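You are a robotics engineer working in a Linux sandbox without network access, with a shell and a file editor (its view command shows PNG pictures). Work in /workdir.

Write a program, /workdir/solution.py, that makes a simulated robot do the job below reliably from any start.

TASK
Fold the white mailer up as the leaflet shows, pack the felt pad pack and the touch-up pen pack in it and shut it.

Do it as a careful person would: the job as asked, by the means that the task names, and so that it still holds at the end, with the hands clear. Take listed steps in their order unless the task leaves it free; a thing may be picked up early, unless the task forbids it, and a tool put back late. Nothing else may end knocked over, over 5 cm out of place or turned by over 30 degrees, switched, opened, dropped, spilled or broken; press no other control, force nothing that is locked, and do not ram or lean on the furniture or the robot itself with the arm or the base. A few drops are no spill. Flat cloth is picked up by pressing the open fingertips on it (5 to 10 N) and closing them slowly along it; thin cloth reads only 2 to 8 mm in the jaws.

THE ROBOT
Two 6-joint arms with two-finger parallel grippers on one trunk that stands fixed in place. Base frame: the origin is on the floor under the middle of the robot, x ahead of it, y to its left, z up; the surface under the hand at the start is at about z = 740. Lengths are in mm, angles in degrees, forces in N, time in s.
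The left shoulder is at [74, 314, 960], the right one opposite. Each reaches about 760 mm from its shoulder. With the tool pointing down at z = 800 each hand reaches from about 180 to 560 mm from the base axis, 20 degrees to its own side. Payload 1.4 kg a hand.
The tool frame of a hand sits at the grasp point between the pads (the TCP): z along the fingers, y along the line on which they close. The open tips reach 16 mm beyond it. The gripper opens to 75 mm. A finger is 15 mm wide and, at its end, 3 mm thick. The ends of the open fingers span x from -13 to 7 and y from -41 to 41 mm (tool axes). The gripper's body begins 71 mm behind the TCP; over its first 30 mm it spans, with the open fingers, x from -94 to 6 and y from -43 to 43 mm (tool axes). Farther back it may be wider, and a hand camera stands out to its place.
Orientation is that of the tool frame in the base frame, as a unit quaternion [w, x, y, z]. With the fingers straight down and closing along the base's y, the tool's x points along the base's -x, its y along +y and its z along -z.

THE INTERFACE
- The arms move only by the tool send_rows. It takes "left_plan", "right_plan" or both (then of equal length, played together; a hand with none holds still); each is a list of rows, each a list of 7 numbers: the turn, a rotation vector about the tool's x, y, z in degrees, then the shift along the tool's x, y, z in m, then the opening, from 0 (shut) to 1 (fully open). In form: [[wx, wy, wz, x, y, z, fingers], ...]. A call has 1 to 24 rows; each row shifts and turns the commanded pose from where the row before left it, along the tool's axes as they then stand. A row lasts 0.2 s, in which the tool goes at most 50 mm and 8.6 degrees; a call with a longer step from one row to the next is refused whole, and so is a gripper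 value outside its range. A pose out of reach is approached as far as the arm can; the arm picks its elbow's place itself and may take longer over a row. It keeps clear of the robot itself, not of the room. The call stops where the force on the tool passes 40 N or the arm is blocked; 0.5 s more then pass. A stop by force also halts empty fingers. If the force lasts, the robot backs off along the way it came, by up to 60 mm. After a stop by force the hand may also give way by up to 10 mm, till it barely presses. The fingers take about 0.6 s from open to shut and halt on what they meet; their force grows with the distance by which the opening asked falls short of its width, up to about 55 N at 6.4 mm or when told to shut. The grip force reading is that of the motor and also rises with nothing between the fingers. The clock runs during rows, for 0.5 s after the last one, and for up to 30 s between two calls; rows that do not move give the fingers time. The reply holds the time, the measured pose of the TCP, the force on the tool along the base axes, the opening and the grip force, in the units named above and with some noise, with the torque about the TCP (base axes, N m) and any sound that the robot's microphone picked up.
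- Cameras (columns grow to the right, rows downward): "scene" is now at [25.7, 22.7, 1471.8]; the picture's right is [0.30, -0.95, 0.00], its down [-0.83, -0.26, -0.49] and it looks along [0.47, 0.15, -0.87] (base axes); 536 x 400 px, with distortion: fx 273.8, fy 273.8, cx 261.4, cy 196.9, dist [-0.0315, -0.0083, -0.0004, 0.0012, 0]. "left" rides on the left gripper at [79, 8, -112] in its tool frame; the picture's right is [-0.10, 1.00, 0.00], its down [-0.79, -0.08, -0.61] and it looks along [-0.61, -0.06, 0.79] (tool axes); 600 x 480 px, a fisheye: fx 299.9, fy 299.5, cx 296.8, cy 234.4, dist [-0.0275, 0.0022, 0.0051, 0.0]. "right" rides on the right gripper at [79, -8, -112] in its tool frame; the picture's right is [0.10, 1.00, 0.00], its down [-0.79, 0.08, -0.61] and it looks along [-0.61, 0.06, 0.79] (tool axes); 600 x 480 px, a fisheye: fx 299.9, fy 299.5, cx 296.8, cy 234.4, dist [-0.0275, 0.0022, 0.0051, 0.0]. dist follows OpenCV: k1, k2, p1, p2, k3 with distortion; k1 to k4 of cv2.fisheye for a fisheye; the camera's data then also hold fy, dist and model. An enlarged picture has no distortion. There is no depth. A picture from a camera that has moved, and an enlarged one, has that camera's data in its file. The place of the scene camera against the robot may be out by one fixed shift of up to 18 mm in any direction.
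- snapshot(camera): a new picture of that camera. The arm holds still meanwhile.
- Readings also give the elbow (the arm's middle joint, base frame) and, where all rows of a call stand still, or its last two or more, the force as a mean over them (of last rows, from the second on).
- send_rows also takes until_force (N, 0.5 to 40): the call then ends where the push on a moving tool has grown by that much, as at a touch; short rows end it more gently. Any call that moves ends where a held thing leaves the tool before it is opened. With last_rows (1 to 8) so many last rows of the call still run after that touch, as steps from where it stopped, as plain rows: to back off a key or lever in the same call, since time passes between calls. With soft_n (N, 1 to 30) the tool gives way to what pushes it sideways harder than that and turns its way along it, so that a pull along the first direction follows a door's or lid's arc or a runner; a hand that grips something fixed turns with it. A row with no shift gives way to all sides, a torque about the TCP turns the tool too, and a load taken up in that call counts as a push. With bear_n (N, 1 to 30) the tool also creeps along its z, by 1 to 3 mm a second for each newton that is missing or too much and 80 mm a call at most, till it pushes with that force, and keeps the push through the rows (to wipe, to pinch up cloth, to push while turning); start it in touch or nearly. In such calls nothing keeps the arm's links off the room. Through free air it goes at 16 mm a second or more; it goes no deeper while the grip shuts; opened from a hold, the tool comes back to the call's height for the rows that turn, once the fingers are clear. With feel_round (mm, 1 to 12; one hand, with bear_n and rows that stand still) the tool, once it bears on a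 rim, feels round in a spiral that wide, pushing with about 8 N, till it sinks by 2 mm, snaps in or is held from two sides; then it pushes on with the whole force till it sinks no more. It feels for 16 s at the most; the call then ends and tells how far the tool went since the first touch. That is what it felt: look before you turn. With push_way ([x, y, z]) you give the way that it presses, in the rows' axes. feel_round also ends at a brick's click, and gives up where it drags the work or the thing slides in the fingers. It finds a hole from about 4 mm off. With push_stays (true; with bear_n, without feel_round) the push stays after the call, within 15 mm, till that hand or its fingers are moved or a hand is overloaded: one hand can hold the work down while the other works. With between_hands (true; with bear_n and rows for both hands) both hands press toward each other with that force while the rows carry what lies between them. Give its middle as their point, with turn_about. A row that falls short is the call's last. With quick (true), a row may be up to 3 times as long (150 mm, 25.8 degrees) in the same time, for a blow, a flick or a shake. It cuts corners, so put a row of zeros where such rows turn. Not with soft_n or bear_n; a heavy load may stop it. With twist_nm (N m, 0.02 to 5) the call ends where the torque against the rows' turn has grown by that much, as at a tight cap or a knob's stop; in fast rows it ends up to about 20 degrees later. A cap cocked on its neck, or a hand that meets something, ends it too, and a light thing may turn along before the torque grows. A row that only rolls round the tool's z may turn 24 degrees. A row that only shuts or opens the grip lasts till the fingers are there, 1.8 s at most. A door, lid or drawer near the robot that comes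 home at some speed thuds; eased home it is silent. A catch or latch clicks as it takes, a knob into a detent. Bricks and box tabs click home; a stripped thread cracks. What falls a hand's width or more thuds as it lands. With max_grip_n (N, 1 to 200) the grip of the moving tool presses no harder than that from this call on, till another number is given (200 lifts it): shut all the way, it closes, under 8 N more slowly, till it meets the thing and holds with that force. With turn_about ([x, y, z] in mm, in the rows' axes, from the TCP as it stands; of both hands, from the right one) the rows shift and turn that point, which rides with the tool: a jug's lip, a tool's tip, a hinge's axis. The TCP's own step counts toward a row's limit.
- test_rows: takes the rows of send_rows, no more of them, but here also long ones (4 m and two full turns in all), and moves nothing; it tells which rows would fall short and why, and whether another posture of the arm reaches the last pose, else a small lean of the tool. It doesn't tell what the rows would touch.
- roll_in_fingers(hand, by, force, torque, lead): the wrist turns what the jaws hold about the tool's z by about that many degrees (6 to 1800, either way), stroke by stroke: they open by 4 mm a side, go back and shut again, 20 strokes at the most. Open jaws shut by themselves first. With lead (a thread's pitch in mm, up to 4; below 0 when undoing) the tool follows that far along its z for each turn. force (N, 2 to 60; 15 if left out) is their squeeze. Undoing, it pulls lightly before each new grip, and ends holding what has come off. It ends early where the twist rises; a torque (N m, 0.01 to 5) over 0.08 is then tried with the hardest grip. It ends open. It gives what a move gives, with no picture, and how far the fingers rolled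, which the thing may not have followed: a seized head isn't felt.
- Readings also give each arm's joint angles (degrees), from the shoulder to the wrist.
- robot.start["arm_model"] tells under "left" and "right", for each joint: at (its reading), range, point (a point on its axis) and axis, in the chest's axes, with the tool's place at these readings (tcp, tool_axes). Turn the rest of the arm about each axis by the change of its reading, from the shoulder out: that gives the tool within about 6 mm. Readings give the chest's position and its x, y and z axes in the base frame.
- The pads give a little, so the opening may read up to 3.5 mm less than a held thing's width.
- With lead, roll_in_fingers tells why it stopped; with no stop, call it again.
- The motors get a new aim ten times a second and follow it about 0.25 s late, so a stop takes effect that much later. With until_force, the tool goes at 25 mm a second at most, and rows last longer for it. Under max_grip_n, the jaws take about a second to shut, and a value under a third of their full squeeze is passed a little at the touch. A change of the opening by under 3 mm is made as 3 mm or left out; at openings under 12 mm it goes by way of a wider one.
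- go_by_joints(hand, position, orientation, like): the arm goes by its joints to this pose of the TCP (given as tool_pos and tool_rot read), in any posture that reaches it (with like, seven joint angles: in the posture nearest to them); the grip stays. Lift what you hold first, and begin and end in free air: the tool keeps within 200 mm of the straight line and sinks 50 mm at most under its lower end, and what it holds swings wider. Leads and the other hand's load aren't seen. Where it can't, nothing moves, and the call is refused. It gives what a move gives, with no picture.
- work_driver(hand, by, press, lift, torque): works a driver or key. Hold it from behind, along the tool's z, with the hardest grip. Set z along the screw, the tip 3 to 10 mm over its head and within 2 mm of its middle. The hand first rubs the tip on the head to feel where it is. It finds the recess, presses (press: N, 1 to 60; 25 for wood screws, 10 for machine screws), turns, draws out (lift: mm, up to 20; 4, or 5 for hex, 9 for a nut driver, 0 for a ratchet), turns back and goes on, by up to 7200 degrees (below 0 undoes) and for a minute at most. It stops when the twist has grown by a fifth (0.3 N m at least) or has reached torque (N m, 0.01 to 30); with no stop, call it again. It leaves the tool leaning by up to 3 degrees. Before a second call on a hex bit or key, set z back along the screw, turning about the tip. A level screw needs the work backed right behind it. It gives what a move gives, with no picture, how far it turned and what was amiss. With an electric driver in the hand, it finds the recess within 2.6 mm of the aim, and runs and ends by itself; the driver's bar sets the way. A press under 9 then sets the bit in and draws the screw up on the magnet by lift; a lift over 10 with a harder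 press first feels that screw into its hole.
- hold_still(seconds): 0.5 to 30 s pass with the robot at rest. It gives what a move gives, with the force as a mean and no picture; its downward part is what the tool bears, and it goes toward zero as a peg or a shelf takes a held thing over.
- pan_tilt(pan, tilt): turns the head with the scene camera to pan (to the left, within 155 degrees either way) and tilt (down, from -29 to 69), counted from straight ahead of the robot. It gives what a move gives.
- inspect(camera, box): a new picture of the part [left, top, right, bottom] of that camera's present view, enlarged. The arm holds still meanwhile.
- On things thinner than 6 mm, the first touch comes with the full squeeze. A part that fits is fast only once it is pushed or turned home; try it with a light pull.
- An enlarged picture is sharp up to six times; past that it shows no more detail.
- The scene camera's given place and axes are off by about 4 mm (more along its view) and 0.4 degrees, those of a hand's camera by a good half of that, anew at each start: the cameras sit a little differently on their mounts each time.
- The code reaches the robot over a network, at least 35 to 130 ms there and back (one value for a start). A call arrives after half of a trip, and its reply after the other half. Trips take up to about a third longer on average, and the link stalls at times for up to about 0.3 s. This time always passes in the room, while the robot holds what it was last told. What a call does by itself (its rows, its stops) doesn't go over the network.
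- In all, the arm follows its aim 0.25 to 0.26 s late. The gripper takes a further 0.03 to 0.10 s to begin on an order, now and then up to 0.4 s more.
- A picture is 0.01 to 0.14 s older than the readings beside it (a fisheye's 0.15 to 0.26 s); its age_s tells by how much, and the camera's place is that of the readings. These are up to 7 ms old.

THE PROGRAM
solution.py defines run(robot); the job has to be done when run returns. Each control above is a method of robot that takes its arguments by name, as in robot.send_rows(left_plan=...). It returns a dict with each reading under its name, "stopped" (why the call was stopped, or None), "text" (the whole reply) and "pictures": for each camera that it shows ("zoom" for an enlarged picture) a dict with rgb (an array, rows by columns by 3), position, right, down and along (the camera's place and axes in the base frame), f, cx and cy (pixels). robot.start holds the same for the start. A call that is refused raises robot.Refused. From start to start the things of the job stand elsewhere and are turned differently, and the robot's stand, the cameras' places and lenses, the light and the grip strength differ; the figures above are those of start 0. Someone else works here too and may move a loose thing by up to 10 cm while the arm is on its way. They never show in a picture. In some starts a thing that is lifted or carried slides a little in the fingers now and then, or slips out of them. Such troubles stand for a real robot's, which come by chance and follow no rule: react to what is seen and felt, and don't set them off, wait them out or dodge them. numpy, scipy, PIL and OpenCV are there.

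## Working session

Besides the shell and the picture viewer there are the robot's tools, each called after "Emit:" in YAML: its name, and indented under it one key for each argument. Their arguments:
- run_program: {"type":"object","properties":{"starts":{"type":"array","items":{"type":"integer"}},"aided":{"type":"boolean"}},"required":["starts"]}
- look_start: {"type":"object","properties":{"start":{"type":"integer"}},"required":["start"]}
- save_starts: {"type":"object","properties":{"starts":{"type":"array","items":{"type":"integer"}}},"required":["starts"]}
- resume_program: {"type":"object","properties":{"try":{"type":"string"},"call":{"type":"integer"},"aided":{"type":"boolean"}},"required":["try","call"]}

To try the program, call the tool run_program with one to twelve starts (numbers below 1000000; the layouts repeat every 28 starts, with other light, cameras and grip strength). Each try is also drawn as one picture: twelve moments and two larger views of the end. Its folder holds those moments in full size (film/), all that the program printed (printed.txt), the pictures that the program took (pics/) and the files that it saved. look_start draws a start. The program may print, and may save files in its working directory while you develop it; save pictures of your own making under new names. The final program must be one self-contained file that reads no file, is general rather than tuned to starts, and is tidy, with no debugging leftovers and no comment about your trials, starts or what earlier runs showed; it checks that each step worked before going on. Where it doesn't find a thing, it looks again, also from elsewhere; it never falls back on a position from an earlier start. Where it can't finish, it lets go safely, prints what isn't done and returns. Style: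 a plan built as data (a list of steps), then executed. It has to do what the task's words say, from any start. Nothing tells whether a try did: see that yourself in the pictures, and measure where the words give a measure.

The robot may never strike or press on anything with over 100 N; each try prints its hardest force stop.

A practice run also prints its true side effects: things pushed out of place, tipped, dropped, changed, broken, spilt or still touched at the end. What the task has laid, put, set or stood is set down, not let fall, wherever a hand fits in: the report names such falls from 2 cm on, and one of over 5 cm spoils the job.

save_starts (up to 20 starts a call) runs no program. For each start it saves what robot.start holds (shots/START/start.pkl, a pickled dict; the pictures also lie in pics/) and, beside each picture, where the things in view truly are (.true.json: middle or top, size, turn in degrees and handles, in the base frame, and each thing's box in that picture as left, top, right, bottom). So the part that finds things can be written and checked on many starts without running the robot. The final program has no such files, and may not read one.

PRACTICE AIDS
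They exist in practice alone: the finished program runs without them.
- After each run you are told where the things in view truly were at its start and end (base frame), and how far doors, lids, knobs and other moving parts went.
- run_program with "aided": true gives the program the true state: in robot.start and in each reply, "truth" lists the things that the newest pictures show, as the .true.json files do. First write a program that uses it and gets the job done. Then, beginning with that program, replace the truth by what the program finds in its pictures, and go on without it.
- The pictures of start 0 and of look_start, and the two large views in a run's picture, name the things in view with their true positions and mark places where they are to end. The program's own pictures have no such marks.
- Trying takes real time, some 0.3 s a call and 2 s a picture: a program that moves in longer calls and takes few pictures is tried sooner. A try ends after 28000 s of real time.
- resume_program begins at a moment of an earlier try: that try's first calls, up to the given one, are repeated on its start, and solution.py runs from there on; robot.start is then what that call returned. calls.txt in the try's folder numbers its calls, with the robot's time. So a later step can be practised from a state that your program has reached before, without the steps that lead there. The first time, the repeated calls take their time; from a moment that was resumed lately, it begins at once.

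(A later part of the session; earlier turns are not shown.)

```bash
cd /workdir/dev; cat geo.py arm.py
```

```text
import heapq
import itertools
import re
import numpy as np
import cv2
from scipy.ndimage import map_coordinates
from scipy.optimize import least_squares, nnls
from scipy.spatial.transform import Rotation

HANDS = ('left', 'right')
X, Y, Z = np.eye(3)
DOWN = np.diag([-1., 1., -1.])


# ---------------------------------------------------------------- geometry
def rot(axis, deg):
    axis = np.asarray(axis, float)
    return turn(axis / np.linalg.norm(axis) * deg)


def turn(vec):
    """Rotation matrix of a rotation vector in degrees."""
    return cv2.Rodrigues(np.radians(np.asarray(vec, float)))[0]


def turn_of(R):
    return np.degrees(Rotation.from_matrix(R).as_rotvec())


def pose(p=(0, 0, 0), R=None):
    T = np.eye(4)
    T[:3, 3] = p
    if R is not None:
        T[:3, :3] = R
    return T


def inv(T):
    return pose(-T[:3, :3].T @ T[:3, 3], T[:3, :3].T)


def at(T, P):
    return np.asarray(P, float) @ T[:3, :3].T + T[:3, 3]


def hinge(point, axis, deg):
    R = rot(axis, deg)
    return pose(point - R @ point, R)


def unit(v):
    v = np.asarray(v, float)
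    return v / (np.linalg.norm(v, axis=-1, keepdims=True) + 1e-12)


def wrap(deg):
    return (deg + 180) % 360 - 180


def along(t, keys, *values):
    """Each list of values, interpolated at t."""
    return [np.interp(t, keys, v) for v in values]


def gap(A, B):
    """Shift (mm) and turn (degrees), in base axes, that lead from pose A to pose B."""
    return B[:3, 3] - A[:3, 3], turn_of(B[:3, :3] @ A[:3, :3].T)


def blend(A, B, t):
    d, w = gap(A, B)
    return pose(A[:3, 3] + d * t, turn(w * t) @ A[:3, :3])


def nudge(T, v):
    """Pose T shifted by v[:3] and turned about its own origin by v[3:], in base axes."""
    return pose(T[:3, 3] + v[:3], turn(v[3:]) @ T[:3, :3])


def tool(azimuth, dip, roll=0):
    """Fingers pointing along an azimuth, dipped below level; at roll 0 the camera is underneath."""
    return rot([0, 0, 1], azimuth) @ rot([0, 1, 0], dip - 90) @ DOWN @ rot([0, 0, 1], roll)


# ---------------------------------------------------------------- the mailer
# Its frame lies in the middle of the floor panel: x toward the lid, y to the left, z up.
CARD = 3.0


def mailer_panels():
    """name: (parent, point on the crease, crease axis, outline of the flat panel)"""
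    def both(half):
        return half + [(x, -y) for x, y in half[::-1]]
    ear = [(54.5, 89.5), (54.5, 133), (58, 136.6), (91.5, 136.6), (106, 111.5), (107.2, 89.5)]
    wing = [(112, 81), (113.3, 90), (116.5, 98), (122.8, 107), (135, 118), (153.5, 130.3), (184.5, 130.3),
            (202, 81)]
    inner = [(48.7, 158), (46, 212.9), (9.5, 212.9), (8, 215.7)]
    panels = {
        'floor': (None, (0, 0), (0, 1), both([(-51.5, 93), (51.5, 93)])),
        'front': ('floor', (-51.5, 0), (0, 1), both([(-98.4, 0), (-99.9, 5.5), (-103.9, 9.5), (-109.4, 11),
                                                     (-109.4, 90.1), (-51.5, 90.1)])[:-1]),
        'back': ('floor', (51.5, 0), (0, -1), both([(51.5, 90.1), (109.5, 90.1)])),
        'lid': ('back', (109.5, 0), (0, -1), both([(109.5, 82.4), (208.4, 82.4)])),
        'tuck': ('lid', (208.4, 0), (0, -1), both([(208.4, 77.1), (238, 77.1), (246, 75.5), (253.5, 71),
                                                   (258.2, 63.5), (259.8, 55)])),
    }
    for side, s in (('left ', 1), ('right ', -1)):
        for name, parent, y, outline in (
                ('front ear', 'front', 89.5, [(-x, y) for x, y in ear]),
                ('back ear', 'back', 89.5, ear),
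                ('wing', 'lid', 81, wing),
                ('outer', 'floor', 93, [(-53, 93), (-53, 151), (53, 151), (53, 93)]),
                ('top', side + 'outer', 151, [(-49, 151), (-48.7, 158), (48.7, 158), (49, 151)]),
                ('inner', side + 'top', 158, inner + [(-x, y) for x, y in inner[::-1]])):
            panels[side + name] = (parent, (0, s * y), (s, 0), [(u, s * v) for u, v in outline])
    out = {}
    for name, (parent, point, axis, outline) in panels.items():
        outline = np.array(outline, float)
        if cv2.contourArea(outline.astype('f4'), True) < 0:
            outline = outline[::-1]
        out[name] = (parent, np.array([*point, 0.]), np.array([*axis, 0.]), outline)
    return out


PANELS = mailer_panels()
CREASES = [name for name in PANELS if name != 'floor']


def panel_poses(T, folds):
    """Pose of each panel's flat coordinates, for the floor's pose T and the folds in degrees."""
    poses = {'floor': T}
    for name in CREASES:
        parent, point, axis, _ = PANELS[name]
        poses[name] = poses[parent] @ hinge(point, axis, folds.get(name, 0))
    return poses


def edge_samples(step=4.0):
    """Points along the cut edges: (panel, place in the flat blank, outward normal)."""
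    samples = []
    loops = [(name, p[3]) for name, p in PANELS.items()]
    loops += [('floor', np.array([(-10.8, y - 2.2), (-10.8, y + 2.2), (10.8, y + 2.2), (10.8, y - 2.2)]))
              for y in (-86.2, 86.2)]
    for k, (name, loop) in enumerate(loops):
        for a, b in zip(loop, np.roll(loop, -1, 0)):
            length = np.linalg.norm(b - a)
            if length < 4:
                continue
            normal = np.array([b[1] - a[1], a[0] - b[0]]) / length
            n = max(1, round(length / step))
            for t in (np.arange(n) + .5) / n:
                p = a + (b - a) * t
                joined = k < len(PANELS) and any(
                    cv2.pointPolygonTest(other[3].astype('f4'), tuple(p + normal * .7), False) >= 0
                    for other in PANELS.values())
                if not joined:
                    samples.append((list(PANELS).index(name), (*p, 0), (*normal, 0)))
    return [np.array(column) for column in zip(*samples)]


EDGE_PANEL, EDGE_POINT, EDGE_NORMAL = edge_samples()


# ---------------------------------------------------------------- cameras
def camera_pose(pic):
    return pose(pic['position'], Rotation.from_matrix(np.c_[pic['right'], pic['down'], pic['along']]).as_matrix())


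def project(pic, C, P):
    """Pixels of base points P in a picture whose camera stands at pose C."""
    x, y, z = np.moveaxis(at(inv(C), P), -1, 0)
    if pic.get('model') == 'fisheye':
        r = np.hypot(x, y) + 1e-9
        t = np.arctan2(r, z)
        k = pic['dist']
        g = t * (1 + k[0] * t ** 2 + k[1] * t ** 4 + k[2] * t ** 6 + k[3] * t ** 8) / r
        x, y = x * g, y * g
    else:
        z = np.maximum(z, 1)
        x, y = x / z, y / z
        if 'dist' in pic:
            k1, k2, p1, p2, k3 = pic['dist']
            r2 = np.minimum(x * x + y * y, 2.5)
            g = 1 + k1 * r2 + k2 * r2 ** 2 + k3 * r2 ** 3
            x, y = x * g + 2 * p1 * x * y + p2 * (r2 + 2 * x * x), y * g + p1 * (r2 + 2 * y * y) + 2 * p2 * x * y
    return np.stack([x * pic['f'] + pic['cx'], y * pic.get('fy', pic['f']) + pic['cy']], -1)


def rays(pic, C, uv):
    """Unit directions, in base axes, of the pixels uv."""
    uv = np.asarray(uv, float).reshape(-1, 1, 2)
    K = np.array([[pic['f'], 0, pic['cx']], [0, pic.get('fy', pic['f']), pic['cy']], [0, 0, 1]])
    undo = cv2.fisheye.undistortPoints if pic.get('model') == 'fisheye' else cv2.undistortPoints
    xy = undo(uv, K, np.array(pic.get('dist', [0.] * 5), float))[:, 0]
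    return unit(np.c_[xy, np.ones(len(xy))]) @ C[:3, :3].T


def on_level(pic, C, uv, z):
    d = rays(pic, C, uv)
    return C[:3, 3] + d * ((z - C[2, 3]) / d[:, 2:])


def sample(image, uv):
    return map_coordinates(image, [uv[..., 1], uv[..., 0]], order=1, mode='nearest')


# ---------------------------------------------------------------- the arms
JOINTS = [0, 1, 3, 4, 5, 6]
TIP = 16.0
OPENING = 75.0


class Trouble(Exception):
    """A step did not work."""


class Arm:
    """One arm: its joints, what was last commanded, and how its true pose differs from its readings."""
    # Joint offsets, sag per N m, and the shift of the arm's foot: expected values and spreads.
    USUAL = np.array([0, 0, 0, 0, 0, 0, .08, .5, 1, 0, 0, 0])
    SPREAD = np.array([1.5, 2.5, 3, 4, 3, 3, .1, .3, .7, 9, 9, 7])
    STIFFNESS = np.array([4, 6, 3.7, .3, .28, .15])  # N m per degree

    def __init__(self, name, start):
        model = start['arm_model'][name]
        self.name, self.side = name, 1 if name == 'left' else -1
        self.chest = pose(start['chest position'])
        self.zero, self.range, self.points, self.axes = (
            np.array(model[key], float)[JOINTS] for key in ('at', 'range', 'point', 'axis'))
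        self.axes = unit(self.axes)
        self.home = pose(model['tcp'], Rotation.from_matrix(np.array(model['tool_axes']).T).as_matrix())
        self.errors = self.USUAL.copy()
        self.sightings = []
        self.read(start)
        self.local_q, self.local = self.q, np.zeros(6)
        self.mount = inv(self.reading) @ camera_pose(start['pictures'][name])
        self.grip = self.width
        self.let_be()

    def let_be(self):
        self.command, self.command_q, self.goal_q, self.push = self.reading, self.q, self.q, np.zeros(3)

    def read(self, reply):
        w, *xyz = reply[self.name + '_tool_rot']
        self.reading = pose(reply[self.name + '_tool_pos'], Rotation.from_quat([*xyz, w]).as_matrix())
        self.q = np.array(reply[self.name + '_joint angles'], float)[JOINTS]
        self.width = reply[self.name + '_gripper_width']
        self.force = np.array(reply[self.name + '_force'])

    def chain(self, q):
        """Tool pose, and each joint's axis and point, at the joint angles q."""
        T, axes, points = self.chest, [], []
        for angle, point, axis in zip(q - self.zero, self.points, self.axes):
            axes.append(T[:3, :3] @ axis)
            points.append(at(T, point))
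            T = T @ hinge(point, axis, angle)
        return T @ self.home, np.array(axes), np.array(points)

    def true_chain(self, q, errors=None):
        near = np.exp(-np.sum(((q - self.local_q) / [25, 25, 40, 40, 40, 70]) ** 2)) if errors is None else 0
        errors = self.errors if errors is None else errors
        T, axes, points = self.chain(q)
        centres = np.r_[(points[1:4] + points[2:5]) / 2, points[5:], [at(T, [-44, 0, -85])]]
        weights = np.array([11.8, 8.8, 4.4, 3.9, 6.9])
        q = q + errors[:6]
        for j in (1, 2, 3):
            lever = weights[j - 1:] @ (centres[j - 1:] - points[j]) / 1000
            q[j] += errors[5 + j] * (lever[0] * axes[j, 1] - lever[1] * axes[j, 0])
        T, axes, points = self.chain(q)
        return nudge(pose(errors[9:]) @ T, self.local * near), axes, points + errors[9:]

    def truly(self, q, reading, errors=None):
        return self.true_chain(q, errors)[0] @ inv(self.chain(q)[0]) @ reading

    @property
    def now(self):
        return self.truly(self.q, self.reading)

    @property
    def goal(self):
        return self.true_chain(self.goal_q)[0]

    def give(self, q, push):
        """How far the soft joints must be commanded beyond q for the fingertips to exert this force."""
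        T, axes, points = self.chain(q)
        return np.cross(axes, at(T, [0, 0, TIP]) - points) @ push / 1000 / self.STIFFNESS

    def solve(self, T, q, chain=None):
        """Joint readings near q that put the tool truly at T, and how far (mm) they miss it."""
        q = q.copy()
        for _ in range(25):
            here, axes, points = (chain or self.true_chain)(q)
            d, w = gap(here, T)
            miss = np.r_[d, w * 2]
            if np.linalg.norm(miss) < .03:
                break
            J = np.r_[np.radians(np.cross(axes, here[:3, 3] - points)).T, axes.T * 2]
            step = np.linalg.solve(J.T @ J + .02 * np.eye(6), J.T @ miss)
            q = np.clip(q + step * min(1, 20 / np.abs(step).max()), self.range[:, 0] + 1, self.range[:, 1] - 1)
        return q, np.linalg.norm(miss)

    def postures(self, poses):
        """Joint readings that take the tool through these poses, as far as they are within reach."""
        q, miss = self.solve(poses[0], np.array([10., 40, 100, 0, 80, 0]))
        if miss > 1:
            q = np.r_[q[:5], -.8 * q[5]]
        for T in poses:
            q, miss = self.solve(T, q)
            if miss > 1:
                return
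            yield q

    def margin(self, q):
        """Degrees to the nearest stop of a joint, or to a stretched elbow."""
        return (np.abs(self.range - q[:, None]).min(1) - [0, 0, 15, 0, 0, 0]).min()

    def learn(self, camera, weight=1.0):
        """Take in where the hand's camera truly stood at the present readings."""
        self.sightings.append((self.q, self.reading, camera @ inv(self.mount), weight))

        def misfit(x):
            rows = [(x - self.USUAL) / self.SPREAD]
            for q, reading, seen, w in self.sightings:
                d, t = gap(self.truly(q, reading, x), seen)
                rows.append(np.r_[d / .9, t / .3] * w)
            return np.concatenate(rows)
        self.errors = least_squares(misfit, self.errors, x_scale=self.SPREAD, loss='soft_l1', f_scale=2,
                                    max_nfev=6).x
        self.local_q = self.q
        self.local = .8 * np.concatenate(gap(self.truly(self.q, self.reading, self.errors), self.sightings[-1][2]))


class Rig:
    """Both arms, moved along waypoints given as true poses."""

    def __init__(self, robot):
        self.robot = robot
        self.arms = {name: Arm(name, robot.start) for name in HANDS}
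        self.left, self.right = self.arms['left'], self.arms['right']
        self.reply, self.heard = robot.start, set()

    def call(self, control, **arguments):
        self.reply = getattr(self.robot, control)(**arguments)
        self.heard.update(re.findall(r'\w+', self.reply.get('heard', '')))
        if 'left_tool_pos' in self.reply:
            for arm in self.arms.values():
                arm.read(self.reply)
        return self.reply

    def note(self, *_):
        pass

    def move(self, paths, speed=20.0, spin=6.0, rest=0, **options):
        """paths: for each moving arm a list of waypoints. A waypoint is a pose, an opening in mm, a force in N
        (as a list) that the fingertips are to exert, a tuple of these, or None."""
        track = {arm: [(arm.goal, arm.grip, arm.push)] for arm in paths}
        for k in range(max(map(len, paths.values()))):
            ends, n = {}, 1
            for arm, path in paths.items():
                T, grip, push = before = track[arm][-1]
                item = path[k] if k < len(path) else None
                for part in item if isinstance(item, tuple) else (item,):
                    if isinstance(part, np.ndarray):
                        T = part
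                    elif isinstance(part, list):
                        push = np.array(part, float)
                    elif isinstance(part, (int, float)):
                        grip = part
                ends[arm] = T, grip, push
                d, w = gap(before[0], T)
                n = max(n, np.linalg.norm(d) / speed, np.linalg.norm(w) / spin, abs(grip - before[1]) / 25,
                        np.linalg.norm(push - before[2]) / 5)
            n = int(np.ceil(n - 1e-3))
            self.note(paths, k, n)
            for arm in paths:
                (A, a, f), (B, b, g) = track[arm][-1], ends[arm]
                track[arm] += [(blend(A, B, t), a + (b - a) * t, f + (g - f) * t) for t in np.arange(1, n + 1) / n]
        plans = {}
        for arm, steps in track.items():
            q, plans[arm] = arm.goal_q, []
            for T, grip, push in steps[1:] + steps[-1:] * rest:
                q, miss = arm.solve(T, q)
                if miss > 4:
                    raise Trouble(f'the {arm.name} arm does not reach {T[:3, 3].round()} (joints {q.round()})')
                plans[arm].append((q, grip, push))
        return self.play(plans, **options)

    def travel(self, routes, **options):
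        """Go through free air by the joints, which never runs into their stops.
        routes: for each moving arm a list of joint readings."""
        plans = {}
        for arm, route in routes.items():
            corners = np.array([arm.goal_q, *route])
            rows = np.r_[0, np.abs(np.diff(corners, axis=0) / [3, 3, 3.5, 5, 5, 6]).max(1).cumsum()]
            plans[arm] = corners, rows
        n = int(max(rows[-1] for _, rows in plans.values())) + 1
        self.note({}, 0, n)
        return self.play({arm: [(np.array(along(rows[-1] * k / n, rows, *corners.T)), arm.grip, np.zeros(3))
                                for k in range(1, n + 1)] for arm, (corners, rows) in plans.items()}, **options)

    def settle(self):
        """Wait till the arms are at rest."""
        for _ in range(4):
            before = {arm: arm.q for arm in self.arms.values()}
            if all(np.abs(arm.goal_q - q).max() < 1.5 for arm, q in before.items()):
                return
            self.call('hold_still', seconds=.6)
            if all(np.abs(arm.q - q).max() < .15 for arm, q in before.items()):
                return

    def snapshot(self, arm):
        self.settle()
        return self.call('snapshot', camera=arm.name)['pictures'][arm.name]

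    def play(self, plans, carrying=False, **options):
        """Send lists of (joint readings, opening, force), one row each. Tells why it stopped, if it did."""
        while any(plans.values()):
            rows = {}
            for arm, plan in plans.items():
                rows[arm.name + '_plan'] = []
                for arm.goal_q, arm.grip, arm.push in plan[:24]:
                    arm.command_q = arm.goal_q + arm.give(arm.goal_q, arm.push)
                    T = arm.chain(arm.command_q)[0]
                    d, w = gap(arm.command, T)
                    T = blend(arm.command, T, 1 / max(1, np.linalg.norm(d) / 49, np.linalg.norm(w) / 8.5))
                    step, arm.command = inv(arm.command) @ T, T
                    row = [*turn_of(step[:3, :3]), *step[:3, 3] / 1000, np.clip(arm.grip / OPENING, 0, 1)]
                    rows[arm.name + '_plan'].append([float(v) for v in row])
            reply, done = self.call('send_rows', **rows, **options), 24
            stopped = reply['stopped'] or next((reply[key] for key in reply if 'out of reach' in key), None)
            if stopped:
                for arm in plans:
                    arm.let_be()
                if carrying or 'left the tool' not in stopped:
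                    return stopped
                done = min(int(re.search(r'row (\d+)', stopped).group(1)), min(map(len, plans.values())) - 1)
            plans = {arm: plan[done:] for arm, plan in plans.items()}
        return None
```

```bash
cd /workdir/dev; cat aided.py mk.py dbg.py pics.py; cat prep.py
```

```text
DATA=[]
def _record(self,view,tag):
    r=self.rig.reply; th=truth(r); self.true_folds.update({k:t['now'] for k,t in th.items() if 'now' in t}); self.true=true_box(r,self.true)
    DATA.append(dict(call=self.rig.calls,step=self.step,tag=tag,folds=dict(self.true_folds),seen=[k for k in th if k in PANELS],box=self.gauge@self.true,prior=(self.box,dict(self.folds)),levelling=self.eyes.levelling,wood=self.eyes.whole.wood,
        arms={n:(a.true_chain(a.q),a.width) for n,a in self.rig.arms.items()},packs={k:(t['centre'],t['yaw'],t.get('tilt')) for k,t in th.items() if k[-4:]=='pack'},gauge=self.gauge))
    pickle.dump(DATA,open('data.pkl','wb'))
def _zoom(self,tag):
    poses=panel_poses(self.box,{**self.folds,**self.true_folds}); view=self.eyes.zoom(np.concatenate([at(poses[n],EDGE_POINT[EDGE_PANEL==k]) for k,n in enumerate(PANELS)])); _record(self,view,tag); return view
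def _log(self,tag,pic=False):
    if pic and PICS: _zoom(self,tag)
    o=' '.join(f"{a.name[0]}{at(inv(self.box)@a.now,END).round().astype(int)}w{a.width:.0f}" for a in self.rig.moved if at(a.now,END)[2]<920)
    line=f"  {self.rig.calls} {tag}: {news(self)} | {o}"; LOG.append(line); open('log.txt','w').write('\n'.join(LOG))
    if VERBOSE: print(line)
LOG=[]
def news(self):
    now=fine(self.rig.reply).split(); seen=SEEN.copy(); SEEN.update({re.match('[a-z]+=|.',w).group():w for w in now})
    return ' '.join(w for w in now if w not in seen.values())
SEEN={}
_play=Rig.play
def _played(self,plans,**k):
    self.moved=list(plans); return _play(self,plans,**k)
Rig.play=_played
def brief(f): return ' '.join(f"{''.join(w[0] for w in k.split()) if ' ' in k else k}={v:.0f}" for k,v in f.items() if abs(v)>1.5)
def _look(self):
    _zoom(self,'look'); self.folds.update(self.true_folds); self.box=self.gauge@self.true
    LOG.append(f'  look {self.box[:2,3]} {heading(self.box):.1f} {brief(self.folds)}')
Job.log,Job.look=_log,_look
_find=Bench.find_blank
def _found(self,level=False):
    _find(self,level); self.true=true_box(self.rig.reply); old=getattr(self,'gauge',None); self.gauge=self.box@inv(self.true)
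    LOG.append(f'  blank {self.box[:2,3]} {heading(self.box):.1f} off {gap(self.true,self.box)[0]} {gap(self.true,self.box)[1][2]:.1f}')
Bench.find_blank=_found
_sight=Bench.sight
def _sighted(self,a,**k):
    self.rig.settle(); N=a.now; ok=_sight(self,a,**k); LOG.append(f'  sight {a.name} {ok} {gap(N,a.now)[0]} {gap(N,a.now)[1]}'); return ok
Bench.sight=_sighted
_call=Rig.call
def _counted(self,c,**k):
    self.calls+=1; r=_call(self,c,**k)
    extra={k for k in set(r)-KNOWN if not any(w in k for w in('stops so far','stopped in','joints allow','mean force','times; it','taken'))}
    if extra or r.get('stopped'): LOG.append(f"    {self.calls} {({k:str(r[k])[:80] for k in extra})} {r.get('stopped')}")
    return r
KNOWN={h+k for h in HANDS for k in('_tool_pos','_tool_rot','_force','_moment','_gripper_width','_grasp_force','_joint angles','_elbow')}|{'time','text','stopped','pictures','truth','chest position','chest axes','head pan, tilt'}
Rig.call=_counted; Rig.calls=0; Rig.moved=[]
def dump(job):
    e=job.eyes
    return {'arms':{n:a.__dict__ for n,a in job.rig.arms.items()},'job':{k:v for k,v in job.__dict__.items() if k not in('rig','left','right','eyes','holds')},
            'holds':{a.name:v for a,v in job.holds.items()},'eyes':e and ({k:v for k,v in e.whole.pic.items() if k!='rgb'},e.levelling,e.whole.wood),'calls':job.rig.calls}
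def restore(robot,st):
    job=Job.__new__(Job); rig=job.rig=Rig.__new__(Rig); rig.robot=robot; rig.reply=robot.start; rig.arms={}; rig.heard=set(); rig.moved=[]
    for n,d in st['arms'].items(): rig.arms[n]=Arm.__new__(Arm); rig.arms[n].__dict__.update(d)
    job.left=rig.left=rig.arms['left']; job.right=rig.right=rig.arms['right']; job.__dict__.update(st['job']); rig.calls=st['calls']
    job.holds={a:st.get('holds',{}).get(n) for n,a in rig.arms.items()}
    e=job.eyes=Eyes.__new__(Eyes); pic,e.levelling,wood=st['eyes']; e.rig=rig; e.whole=e.view({**pic,'rgb':np.full((400,536,3),200,'u1')},wood)
    return job
def run(robot):
    if STATE: job=restore(robot,pickle.loads(zlib.decompress(base64.b64decode(STATE))))
    else: job=Job(robot); job.true_folds={}
    try:
        for k,(name,args,done) in list(enumerate(PLAN))[FIRST:LAST]:
            pickle.dump(dump(job),open(f'state{k}.pkl','wb')); job.step=k
            if name=='park':
                job.find_pack(args[0],job.rig.arms[args[1]]); LOG.append(f'  pack {job.packs[args[0]][:2,3]}')
                if job.parked(args[0]): continue
            for job.tries in range(TRIES+1):
                if done(job) if done else job.tries: break
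                if job.tries==TRIES: raise Trouble('not done')
                LOG.append(f'== {k} {name} {args} call {job.rig.calls} try {job.tries}')
                if job.tries: print('again',k,name,args)
                getattr(job,name)(*[job.rig.arms.get(a,a) for a in args])
                if k>5: job.look()
            if name=='survey': LOG.append(f'  edge {job.edge} leaflet {job.leaflet} place {job.place[:2,3]}')
        pickle.dump(dump(job),open(f'state{k+1}.pkl','wb'))
    except Trouble as e: print('TROUBLE',k,name,e); LOG.append(f'TROUBLE {e}'); job.log('end',True)
    finally: open('log.txt','w').write('\n'.join(LOG))
    print('end call',job.rig.calls,brief(job.folds))
TRIES=2
"""mk.py [run number] [first step] [last step] [state]: build the aided practice program"""
import sys,glob,base64,zlib,pickle
a=sys.argv[1:]; run=a[0] if a else '-'; first=int(a[1]) if len(a)>1 else 0; last=int(a[2]) if len(a)>2 else 99
st=''
if run!='-':
    f=glob.glob(f'/workdir/runs/0{run.replace(".","_start")}{"" if "." in run else "_*"}/state{a[3] if len(a)>3 else first}.pkl')[0]; raw=open(f,'rb').read(); st=base64.b64encode(zlib.compress(raw)).decode(); print(f.split('/')[-2],'call',pickle.loads(raw)['calls'])
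s=''.join(open(f'/workdir/dev/{n}.py').read() for n in('geo','arm','flat','see','dbg','push','prep','ops','aided'))+f'STATE={st!r}; FIRST={first}; LAST={last}; VERBOSE=False; PICS=True\n'
open('/workdir/solution.py','w').write(s); compile(s,'s','exec')


import pickle, time, base64, zlib
np.set_printoptions(precision=1, suppress=True, linewidth=170)
NAMES={'front wall':'front','back wall':'back','lid':'lid','tuck flap':'tuck',**{s+a:s+b for s in('left ','right ') for a,b in(('front ear','front ear'),('back ear','back ear'),('lid wing','wing'),('outer wall','outer'),('wall top','top'),('inner wall','inner'))}}
def truth(r):
    return {NAMES.get(k,k):t for t in r.get('truth',[]) for k in[t['name'].replace('white mailer ','')]}
def true_box(r,old=None):
    th=truth(r)
    if 'white mailer' not in th: return old
    m=th['white mailer']; nm={'front':(-51.5,0),'back':(51.5,0),'left outer':(0,93),'right outer':(0,-93)}
    A=[(v,th[k]['pivot'][:2]) for k,v in nm.items() if k in th]+[((0,0),m['centre'][:2])]
    x=least_squares(lambda x:np.r_[np.ravel([at(pose([x[0],x[1],0],rot([0,0,1],x[2])),[*a,0])[:2]-b for a,b in A]),x[2]-m['yaw']-90],[*m['centre'][:2],m['yaw']+90]).x
    return pose([*x[:2],741.4],rot([0,0,1],x[2]))
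def fine(r):
    th=truth(r); m=th.get('white mailer',{})
    return ' '.join(f"{''.join(w[0] for w in k.split()) if ' ' in k else k}={t['now']:.0f}" for k,t in sorted(th.items()) if 'now' in t and abs(t['now'])>1.5)+(f" @{m['centre'][0]:.0f},{m['centre'][1]:.0f},{m['centre'][2]:.0f} y{m['yaw']+90:.0f} t{m['tilt']}" if m else '')
"""pics.py run call [call..] [s:scale]: montage of recorded zooms"""
import sys,glob,pickle
from mont import mont
def load(run):
    d=glob.glob(f'/workdir/runs/0{run.replace(".","_start")}{"" if "." in run else "_*"}')[0]; D=pickle.load(open(d+'/data.pkl','rb')); F=sorted(glob.glob(d+'/pics/*_zoom.png'),key=lambda f:int(f.split('/')[-1].split('_')[0]))
    for e,f in zip(D[::-1],F[::-1]): e['file']=f
    return D
if __name__=='__main__':
    D=load(sys.argv[1]); a=[v for v in sys.argv[2:] if ':' not in v]; s=float(([v[2:] for v in sys.argv if v[:2]=='s:']+[.7])[0])
    if not a: print([(e['call'],e['tag'][:6]) for e in D])
    else: mont([min(D,key=lambda e:abs(e['call']-int(c)))['file'] for c in a],3,scale=s)


# ---------------------------------------------------------------- the work
MIRROR = np.diag([1., -1, 1, 1])
SIGHTS = [(-70, 130, 130, 50, 80, 0), (-20, 110, 90, 85, 55, 0), (-30, 100, 80, 80, 50, 70),
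          (-70, 110, 80, 20, 55, 0), (-50, 110, 80, 50, 55, -60)]


def lowest(R, opening):
    """The corner of the fingertips that is lowest in this orientation."""
    corners = np.array([[x, y, TIP] for x in (-6, 6) for y in (-opening / 2, opening / 2)])
    height = corners @ R[2]
    return corners[height < height.min() + .01].mean(0)


def grasps(pack, dip, offset=0.):
    """The two poses that take a pack by its long sides, with the fingers leaning only along it."""
    return [tips_at([*at(pack, -way * offset * X)[:2], TABLE + 6], tool(heading(pack) + 90 - 90 * way, dip))
            for way in (1, -1)]


def carried(start, end, spin, n=7):
    """Poses from start to the place end, turned by spin about the upright on the way."""
    return [pose(start[:3, 3] + (end - start[:3, 3]) * t, rot(Z, spin * t) @ start[:3, :3])
            for t in np.linspace(0, 1, n)]


class Bench:
    """Finding the things, and bringing them to where both hands can work on them."""

    def __init__(self, robot):
        self.rig = Rig(robot)
        self.left, self.right = self.rig.left, self.rig.right
        self.eyes = self.box = self.place = self.edge = None
        self.leaflet = np.array([490., -100])
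        self.folds, self.packs = dict.fromkeys(CREASES, 0.), {}

    def other(self, arm):
        return self.left if arm is self.right else self.right

    def move(self, paths, **options):
        stopped = self.rig.move(paths, **options)
        if stopped:
            raise Trouble(stopped)

    def go(self, arm, *waypoints, **options):
        self.move({arm: list(waypoints)}, **options)

    def clearance(self, arm, q):
        """How far the hand and forearm are from the leaflet in this posture."""
        T, _, points = arm.true_chain(q)
        return min(off_leaflet(self.leaflet, at(T, HAND)), off_leaflet(self.leaflet, [points[2:5].mean(0), *points[2:5]]) - 45)

    def ease(self, arm, poses):
        """The least margin to the joints' stops (degrees) and the leaflet (mm) at these poses; -1 if out of reach."""
        margins = [min(arm.margin(q), self.clearance(arm, q) - 10) for q in arm.postures(poses)]
        return min(margins) if len(margins) == len(poses) else -1

    def free_route(self, arm, goal):
        """Joint readings through which the arm gets to this pose, if need be by way of places nearer the robot."""
        drawn = [pose([min(T[0, 3], 390), T[1, 3], max(T[2, 3], 860)], T[:3, :3]) for T in (arm.goal, goal)]
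        first, second, end = ([*arm.postures([T])] for T in (*drawn, goal))
        if not end:
            raise Trouble(f'the {arm.name} arm does not reach {goal[:3, 3].round()}')

        def room(route):
            steps = [q for a, b in zip([arm.goal_q, *route], route) for q in np.linspace(a, b, 12)]
            return [min(self.clearance(arm, q), at(arm.true_chain(q)[0], HAND)[:, 2].min() - TABLE) for q in steps]
        for route in (end, second + end, first + end, first + second + end):
            rooms = room(route)
            if min(rooms) > min(30, rooms[0] - 4, rooms[-1] - 4):
                return route
        raise Trouble(f'the {arm.name} arm finds no free way')

    def travel(self, goals, **options):
        stopped = self.rig.travel({arm: self.free_route(arm, T) for arm, T in goals.items()}, **options)
        if stopped:
            raise Trouble(stopped)

    def clear_view(self, *arms, aside=420):
        self.travel({arm: pose([250, arm.side * aside, 950], DOWN) for arm in arms or (self.left, self.right)})

    def find_blank(self, level=False):
        for aside in (None, 420, 520):
            if aside:
                self.clear_view(aside=aside)
            self.box = self.eyes.blank(level)
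            if self.box is not None:
                return
        raise Trouble('the flat mailer is not to be seen')

    def survey(self):
        self.clear_view()
        self.eyes = Eyes(self.rig)
        self.find_blank(level=True)
        view = self.eyes.wide()
        self.edge = spot_table_edge(view)
        self.leaflet = spot_leaflet(view, self.box, self.edge)
        if self.leaflet is None:
            self.leaflet = np.array([2000., -2000])
        self.place = on_table(np.median([self.edge + 128, 434, self.leaflet[0] - 100]), max(20, self.leaflet[1] + 195))

    def sight(self, arm, wide=False):
        """Learn from the flat blank in the hand's camera where the hand truly is."""
        pic = self.rig.snapshot(arm)
        if not arm.sightings:
            arm.mount = fit_mount([pic], arm.mount)
        for tilt in [(0, 0, 0), *np.r_[np.eye(3), -np.eye(3)] * 5][:7 if wide else 1]:
            guess = nudge(arm.now, [0, 0, 0, *tilt])
            camera, _, count, share = fit_flat(pic, lambda x: (nudge(guess, x) @ arm.mount, self.box),
                                               np.array([8, 8, 8, 4, 4, 4.]), (40, 25, 14, 8, 4, 3, 3)[0 if wide else 3:])
            if share > .75 and count > 60:
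                arm.learn(camera)
                return True
        return False

    def calibrate(self):
        """Show each hand's camera the blank from five postures."""
        kept = {arm: (list(arm.sightings), arm.errors) for arm in (self.left, self.right)}
        blank = self.box
        middle = np.clip(blank[:3, 3], [390, -40, 0], [450, 90, FLOOR])
        self.move({arm: [OPENING] for arm in kept})
        for x, y, z, azimuth, dip, roll in SIGHTS:
            self.travel({arm: pose(middle + [x, arm.side * y, z], tool(-arm.side * azimuth, dip, -arm.side * roll))
                         for arm in kept})
            self.move({arm: [None] for arm in kept}, rest=1)
            for arm in kept:
                self.sight(arm, wide=len(arm.sightings) < 4)
        self.clear_view()
        self.find_blank()
        shift = np.abs(at(self.box, EDGE_POINT) - at(blank, EDGE_POINT)).max()
        if shift > 2 or any(len(arm.sightings) < len(old) + 4 for arm, (old, _) in kept.items()):
            for arm in kept:
                (arm.sightings, arm.errors), arm.local = kept[arm], np.zeros(6)
            raise Trouble('the hand cameras did not see the mailer lying still')

    def find_pack(self, name, arm):
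        pack = spot_pack(self.eyes.wide(), name)
        for aside in (420, 520, 320):
            if pack is None:
                self.clear_view(aside=aside)
                pack = spot_pack(self.eyes.wide(), name)
            for each in (arm, self.other(arm)):
                if pack is None:
                    pack = self.pack_in_hand_view(each, name)
        if pack is None:
            raise Trouble(f'the {name} is not to be seen')
        self.packs[name] = pack
        return pack

    def pack_in_hand_view(self, arm, name):
        pic = self.rig.snapshot(arm)
        return spot_pack(View(pic, arm.now @ arm.mount), name)

    def best_way(self, arm, ways):
        """Of these lists of poses, the first that stays well off the joints' stops and the leaflet, or the best."""
        best = (3, None)
        for way in ways:
            ease = self.ease(arm, [raised(way[0], 70), *way, raised(way[-1], 70)])
            best = max(best, (ease, way), key=lambda option: option[0])
            if ease > 18:
                break
        return best[1]

    def pull_in(self, arm, pack):
        """Draw a pack that lies too far off toward the shoulder, with the fingertips on its top."""
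        away = unit((pack[:3, 3] - arm.points[0]) * [1, 1, 0])
        R = tool(np.degrees(np.arctan2(away[1], away[0])), 46)
        T = tips_at([*pack[:2, 3], TABLE + 17], R, lowest(R, 0))
        self.travel({arm: nudge(T, [*away[:2] * -40, 70, 0, 0, 0])})
        self.go(arm, (raised(T, 25), 16))
        near = pose(-away * 90) @ T
        self.go(arm, T, [0, 0, -5], (near, list(-2 * away - 5 * Z)), [0, 0, 0], raised(near, 70), speed=8)

    def take(self, arm, name, ways):
        """Grip a pack. ways(pack) lists ways to carry it, each beginning with a grasp; the one chosen is returned."""
        pack, width = self.find_pack(name, arm), PACKS[name][1]
        for _ in range(6):
            way = self.best_way(arm, ways(pack))
            if way is None:
                self.pull_in(arm, pack)
                seen = None
            else:
                self.travel({arm: raised(way[0], 70)})
                self.go(arm, OPENING, rest=1)
                seen = self.pack_in_hand_view(arm, name)
            if seen is None:
                self.clear_view(arm)
                pack = self.find_pack(name, arm)
                continue
            swing = wrap(2 * (heading(seen) - heading(pack))) / 2
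            if np.linalg.norm(gap(pack, seen)[0]) < 15 and abs(swing) < 8:
                break
            pack = seen
        else:
            raise Trouble(f'the {name} cannot be reached')
        self.log('seen %s' % np.r_[gap(pack, seen)[0][:2], swing])
        grasp = slid(pack, [*gap(pack, seen)[0][:2], swing]) @ inv(pack) @ way[0]
        self.go(arm, (raised(grasp, 30), min(OPENING, width + 26)), grasp, speed=8, rest=1)
        self.go(arm, 0, rest=5, max_grip_n=10)
        self.log('gripped')
        if abs(arm.width - width) > 6:
            self.release(arm, OPENING)
            raise Trouble(f'the fingers missed the {name}')
        return [grasp, *way[1:]]

    def carry(self, arm, name, *poses, speed=14):
        self.go(arm, *poses, speed=speed, spin=5, rest=1, carrying=True)
        if arm.width < PACKS[name][1] - 6:
            raise Trouble(f'the {name} slipped out of the fingers')

    def release(self, arm, opening, height=70):
        self.go(arm, [0, 0, 0], opening, rest=3)
        self.go(arm, raised(arm.goal, height), speed=10, max_grip_n=200)

    def parked(self, name):
        """Whether a pack lies clear of the room that the hands and the mailer need, and within easy reach."""
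        x, y, _ = at(self.packs[name], CUBE * PACKS[name]).T
        return np.abs(y - self.place[1, 3]).min() > 335 and x.mean() < 500

    def park(self, name, arm):
        """Set a pack aside, carrying it just over the table."""
        beyond = max(arm.side * self.place[1, 3] + 405, (at(self.box, EDGE_POINT)[:, 1] * arm.side).max() + 65)
        spot = np.array([self.place[0, 3] - 20, arm.side * min(beyond, 485), 0])

        def ways(pack):
            for spin, dip in itertools.product((0, 35, -35, 70, -70), (90, 75, 60)):
                for grasp in grasps(pack, dip):
                    yield carried(grasp, spot + grasp[:3, 3] * Z + rot(Z, spin) @ gap(pack, grasp)[0] * (X + Y), spin)
        way = self.take(arm, name, ways)
        self.carry(arm, name, *[raised(T, 14) for T in way])
        self.carry(arm, name, (way[-1], [0, 0, -2]), speed=4)
        self.log('down')
        self.release(arm, min(OPENING, PACKS[name][1] + 20))
        self.clear_view(arm)
        self.find_pack(name, arm)

    def shove(self, paths):
        """Skim the fingertips over the table, a step at a time, and lift them as soon as one of them sticks."""
        stopped = self.rig.move({arm: [raised(path[0], 8), (path[0], [0, 0, -1.5])] for arm, path in paths.items()}, speed=8)
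        for k in range(1, len(paths[self.left])):
            if stopped or any(np.linalg.norm(at(arm.goal, END) - at(arm.now, END)) > 9 for arm in paths):
                break
            ways = {arm: unit(gap(*path[k - 1:k + 1])[0]) for arm, path in paths.items()}
            stopped = self.rig.move({arm: [(paths[arm][k], list(.8 * ways[arm] - 1.5 * Z))] for arm in paths}, speed=7)
        self.log('stroke %d of %d' % (k, len(paths[self.left]) - 1))
        back = {arm: pose(at(arm.now, END) - at(arm.goal, END) - 3 * unit(gap(*path[k - 1:k + 1])[0])) @ arm.goal for arm, path in paths.items()}
        self.rig.move({arm: [([0, 0, 0], raised(T, 4)), raised(T, 60)] for arm, T in back.items()}, speed=14)

    def in_place(self):
        d, w = gap(self.box, self.place)
        return np.linalg.norm(d) < 9 and abs(w[2]) < 2.5

    def slide_blank(self):
        """Slide and turn the flat blank to its place between a fingertip of each hand, stroke by stroke."""
        pusher = Pusher((self.left, self.right), self.edge, self.leaflet, self.packs)
        for _ in range(24):
            self.find_blank()
            if self.in_place():
                return
            paths, blank = pusher.plan(self.box, self.place), self.box
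            self.travel({arm: raised(path[0], 50) for arm, path in paths.items()})
            self.move({arm: [0] for arm in paths})
            if not any([self.sight(arm) for arm in paths]):
                self.find_blank()
                if np.abs(at(self.box, EDGE_POINT) - at(blank, EDGE_POINT)).max() > 8:
                    continue
                self.travel({arm: raised(path[0], 50) for arm, path in paths.items()})
            self.shove(paths)
        raise Trouble('the mailer does not follow the fingers')
```

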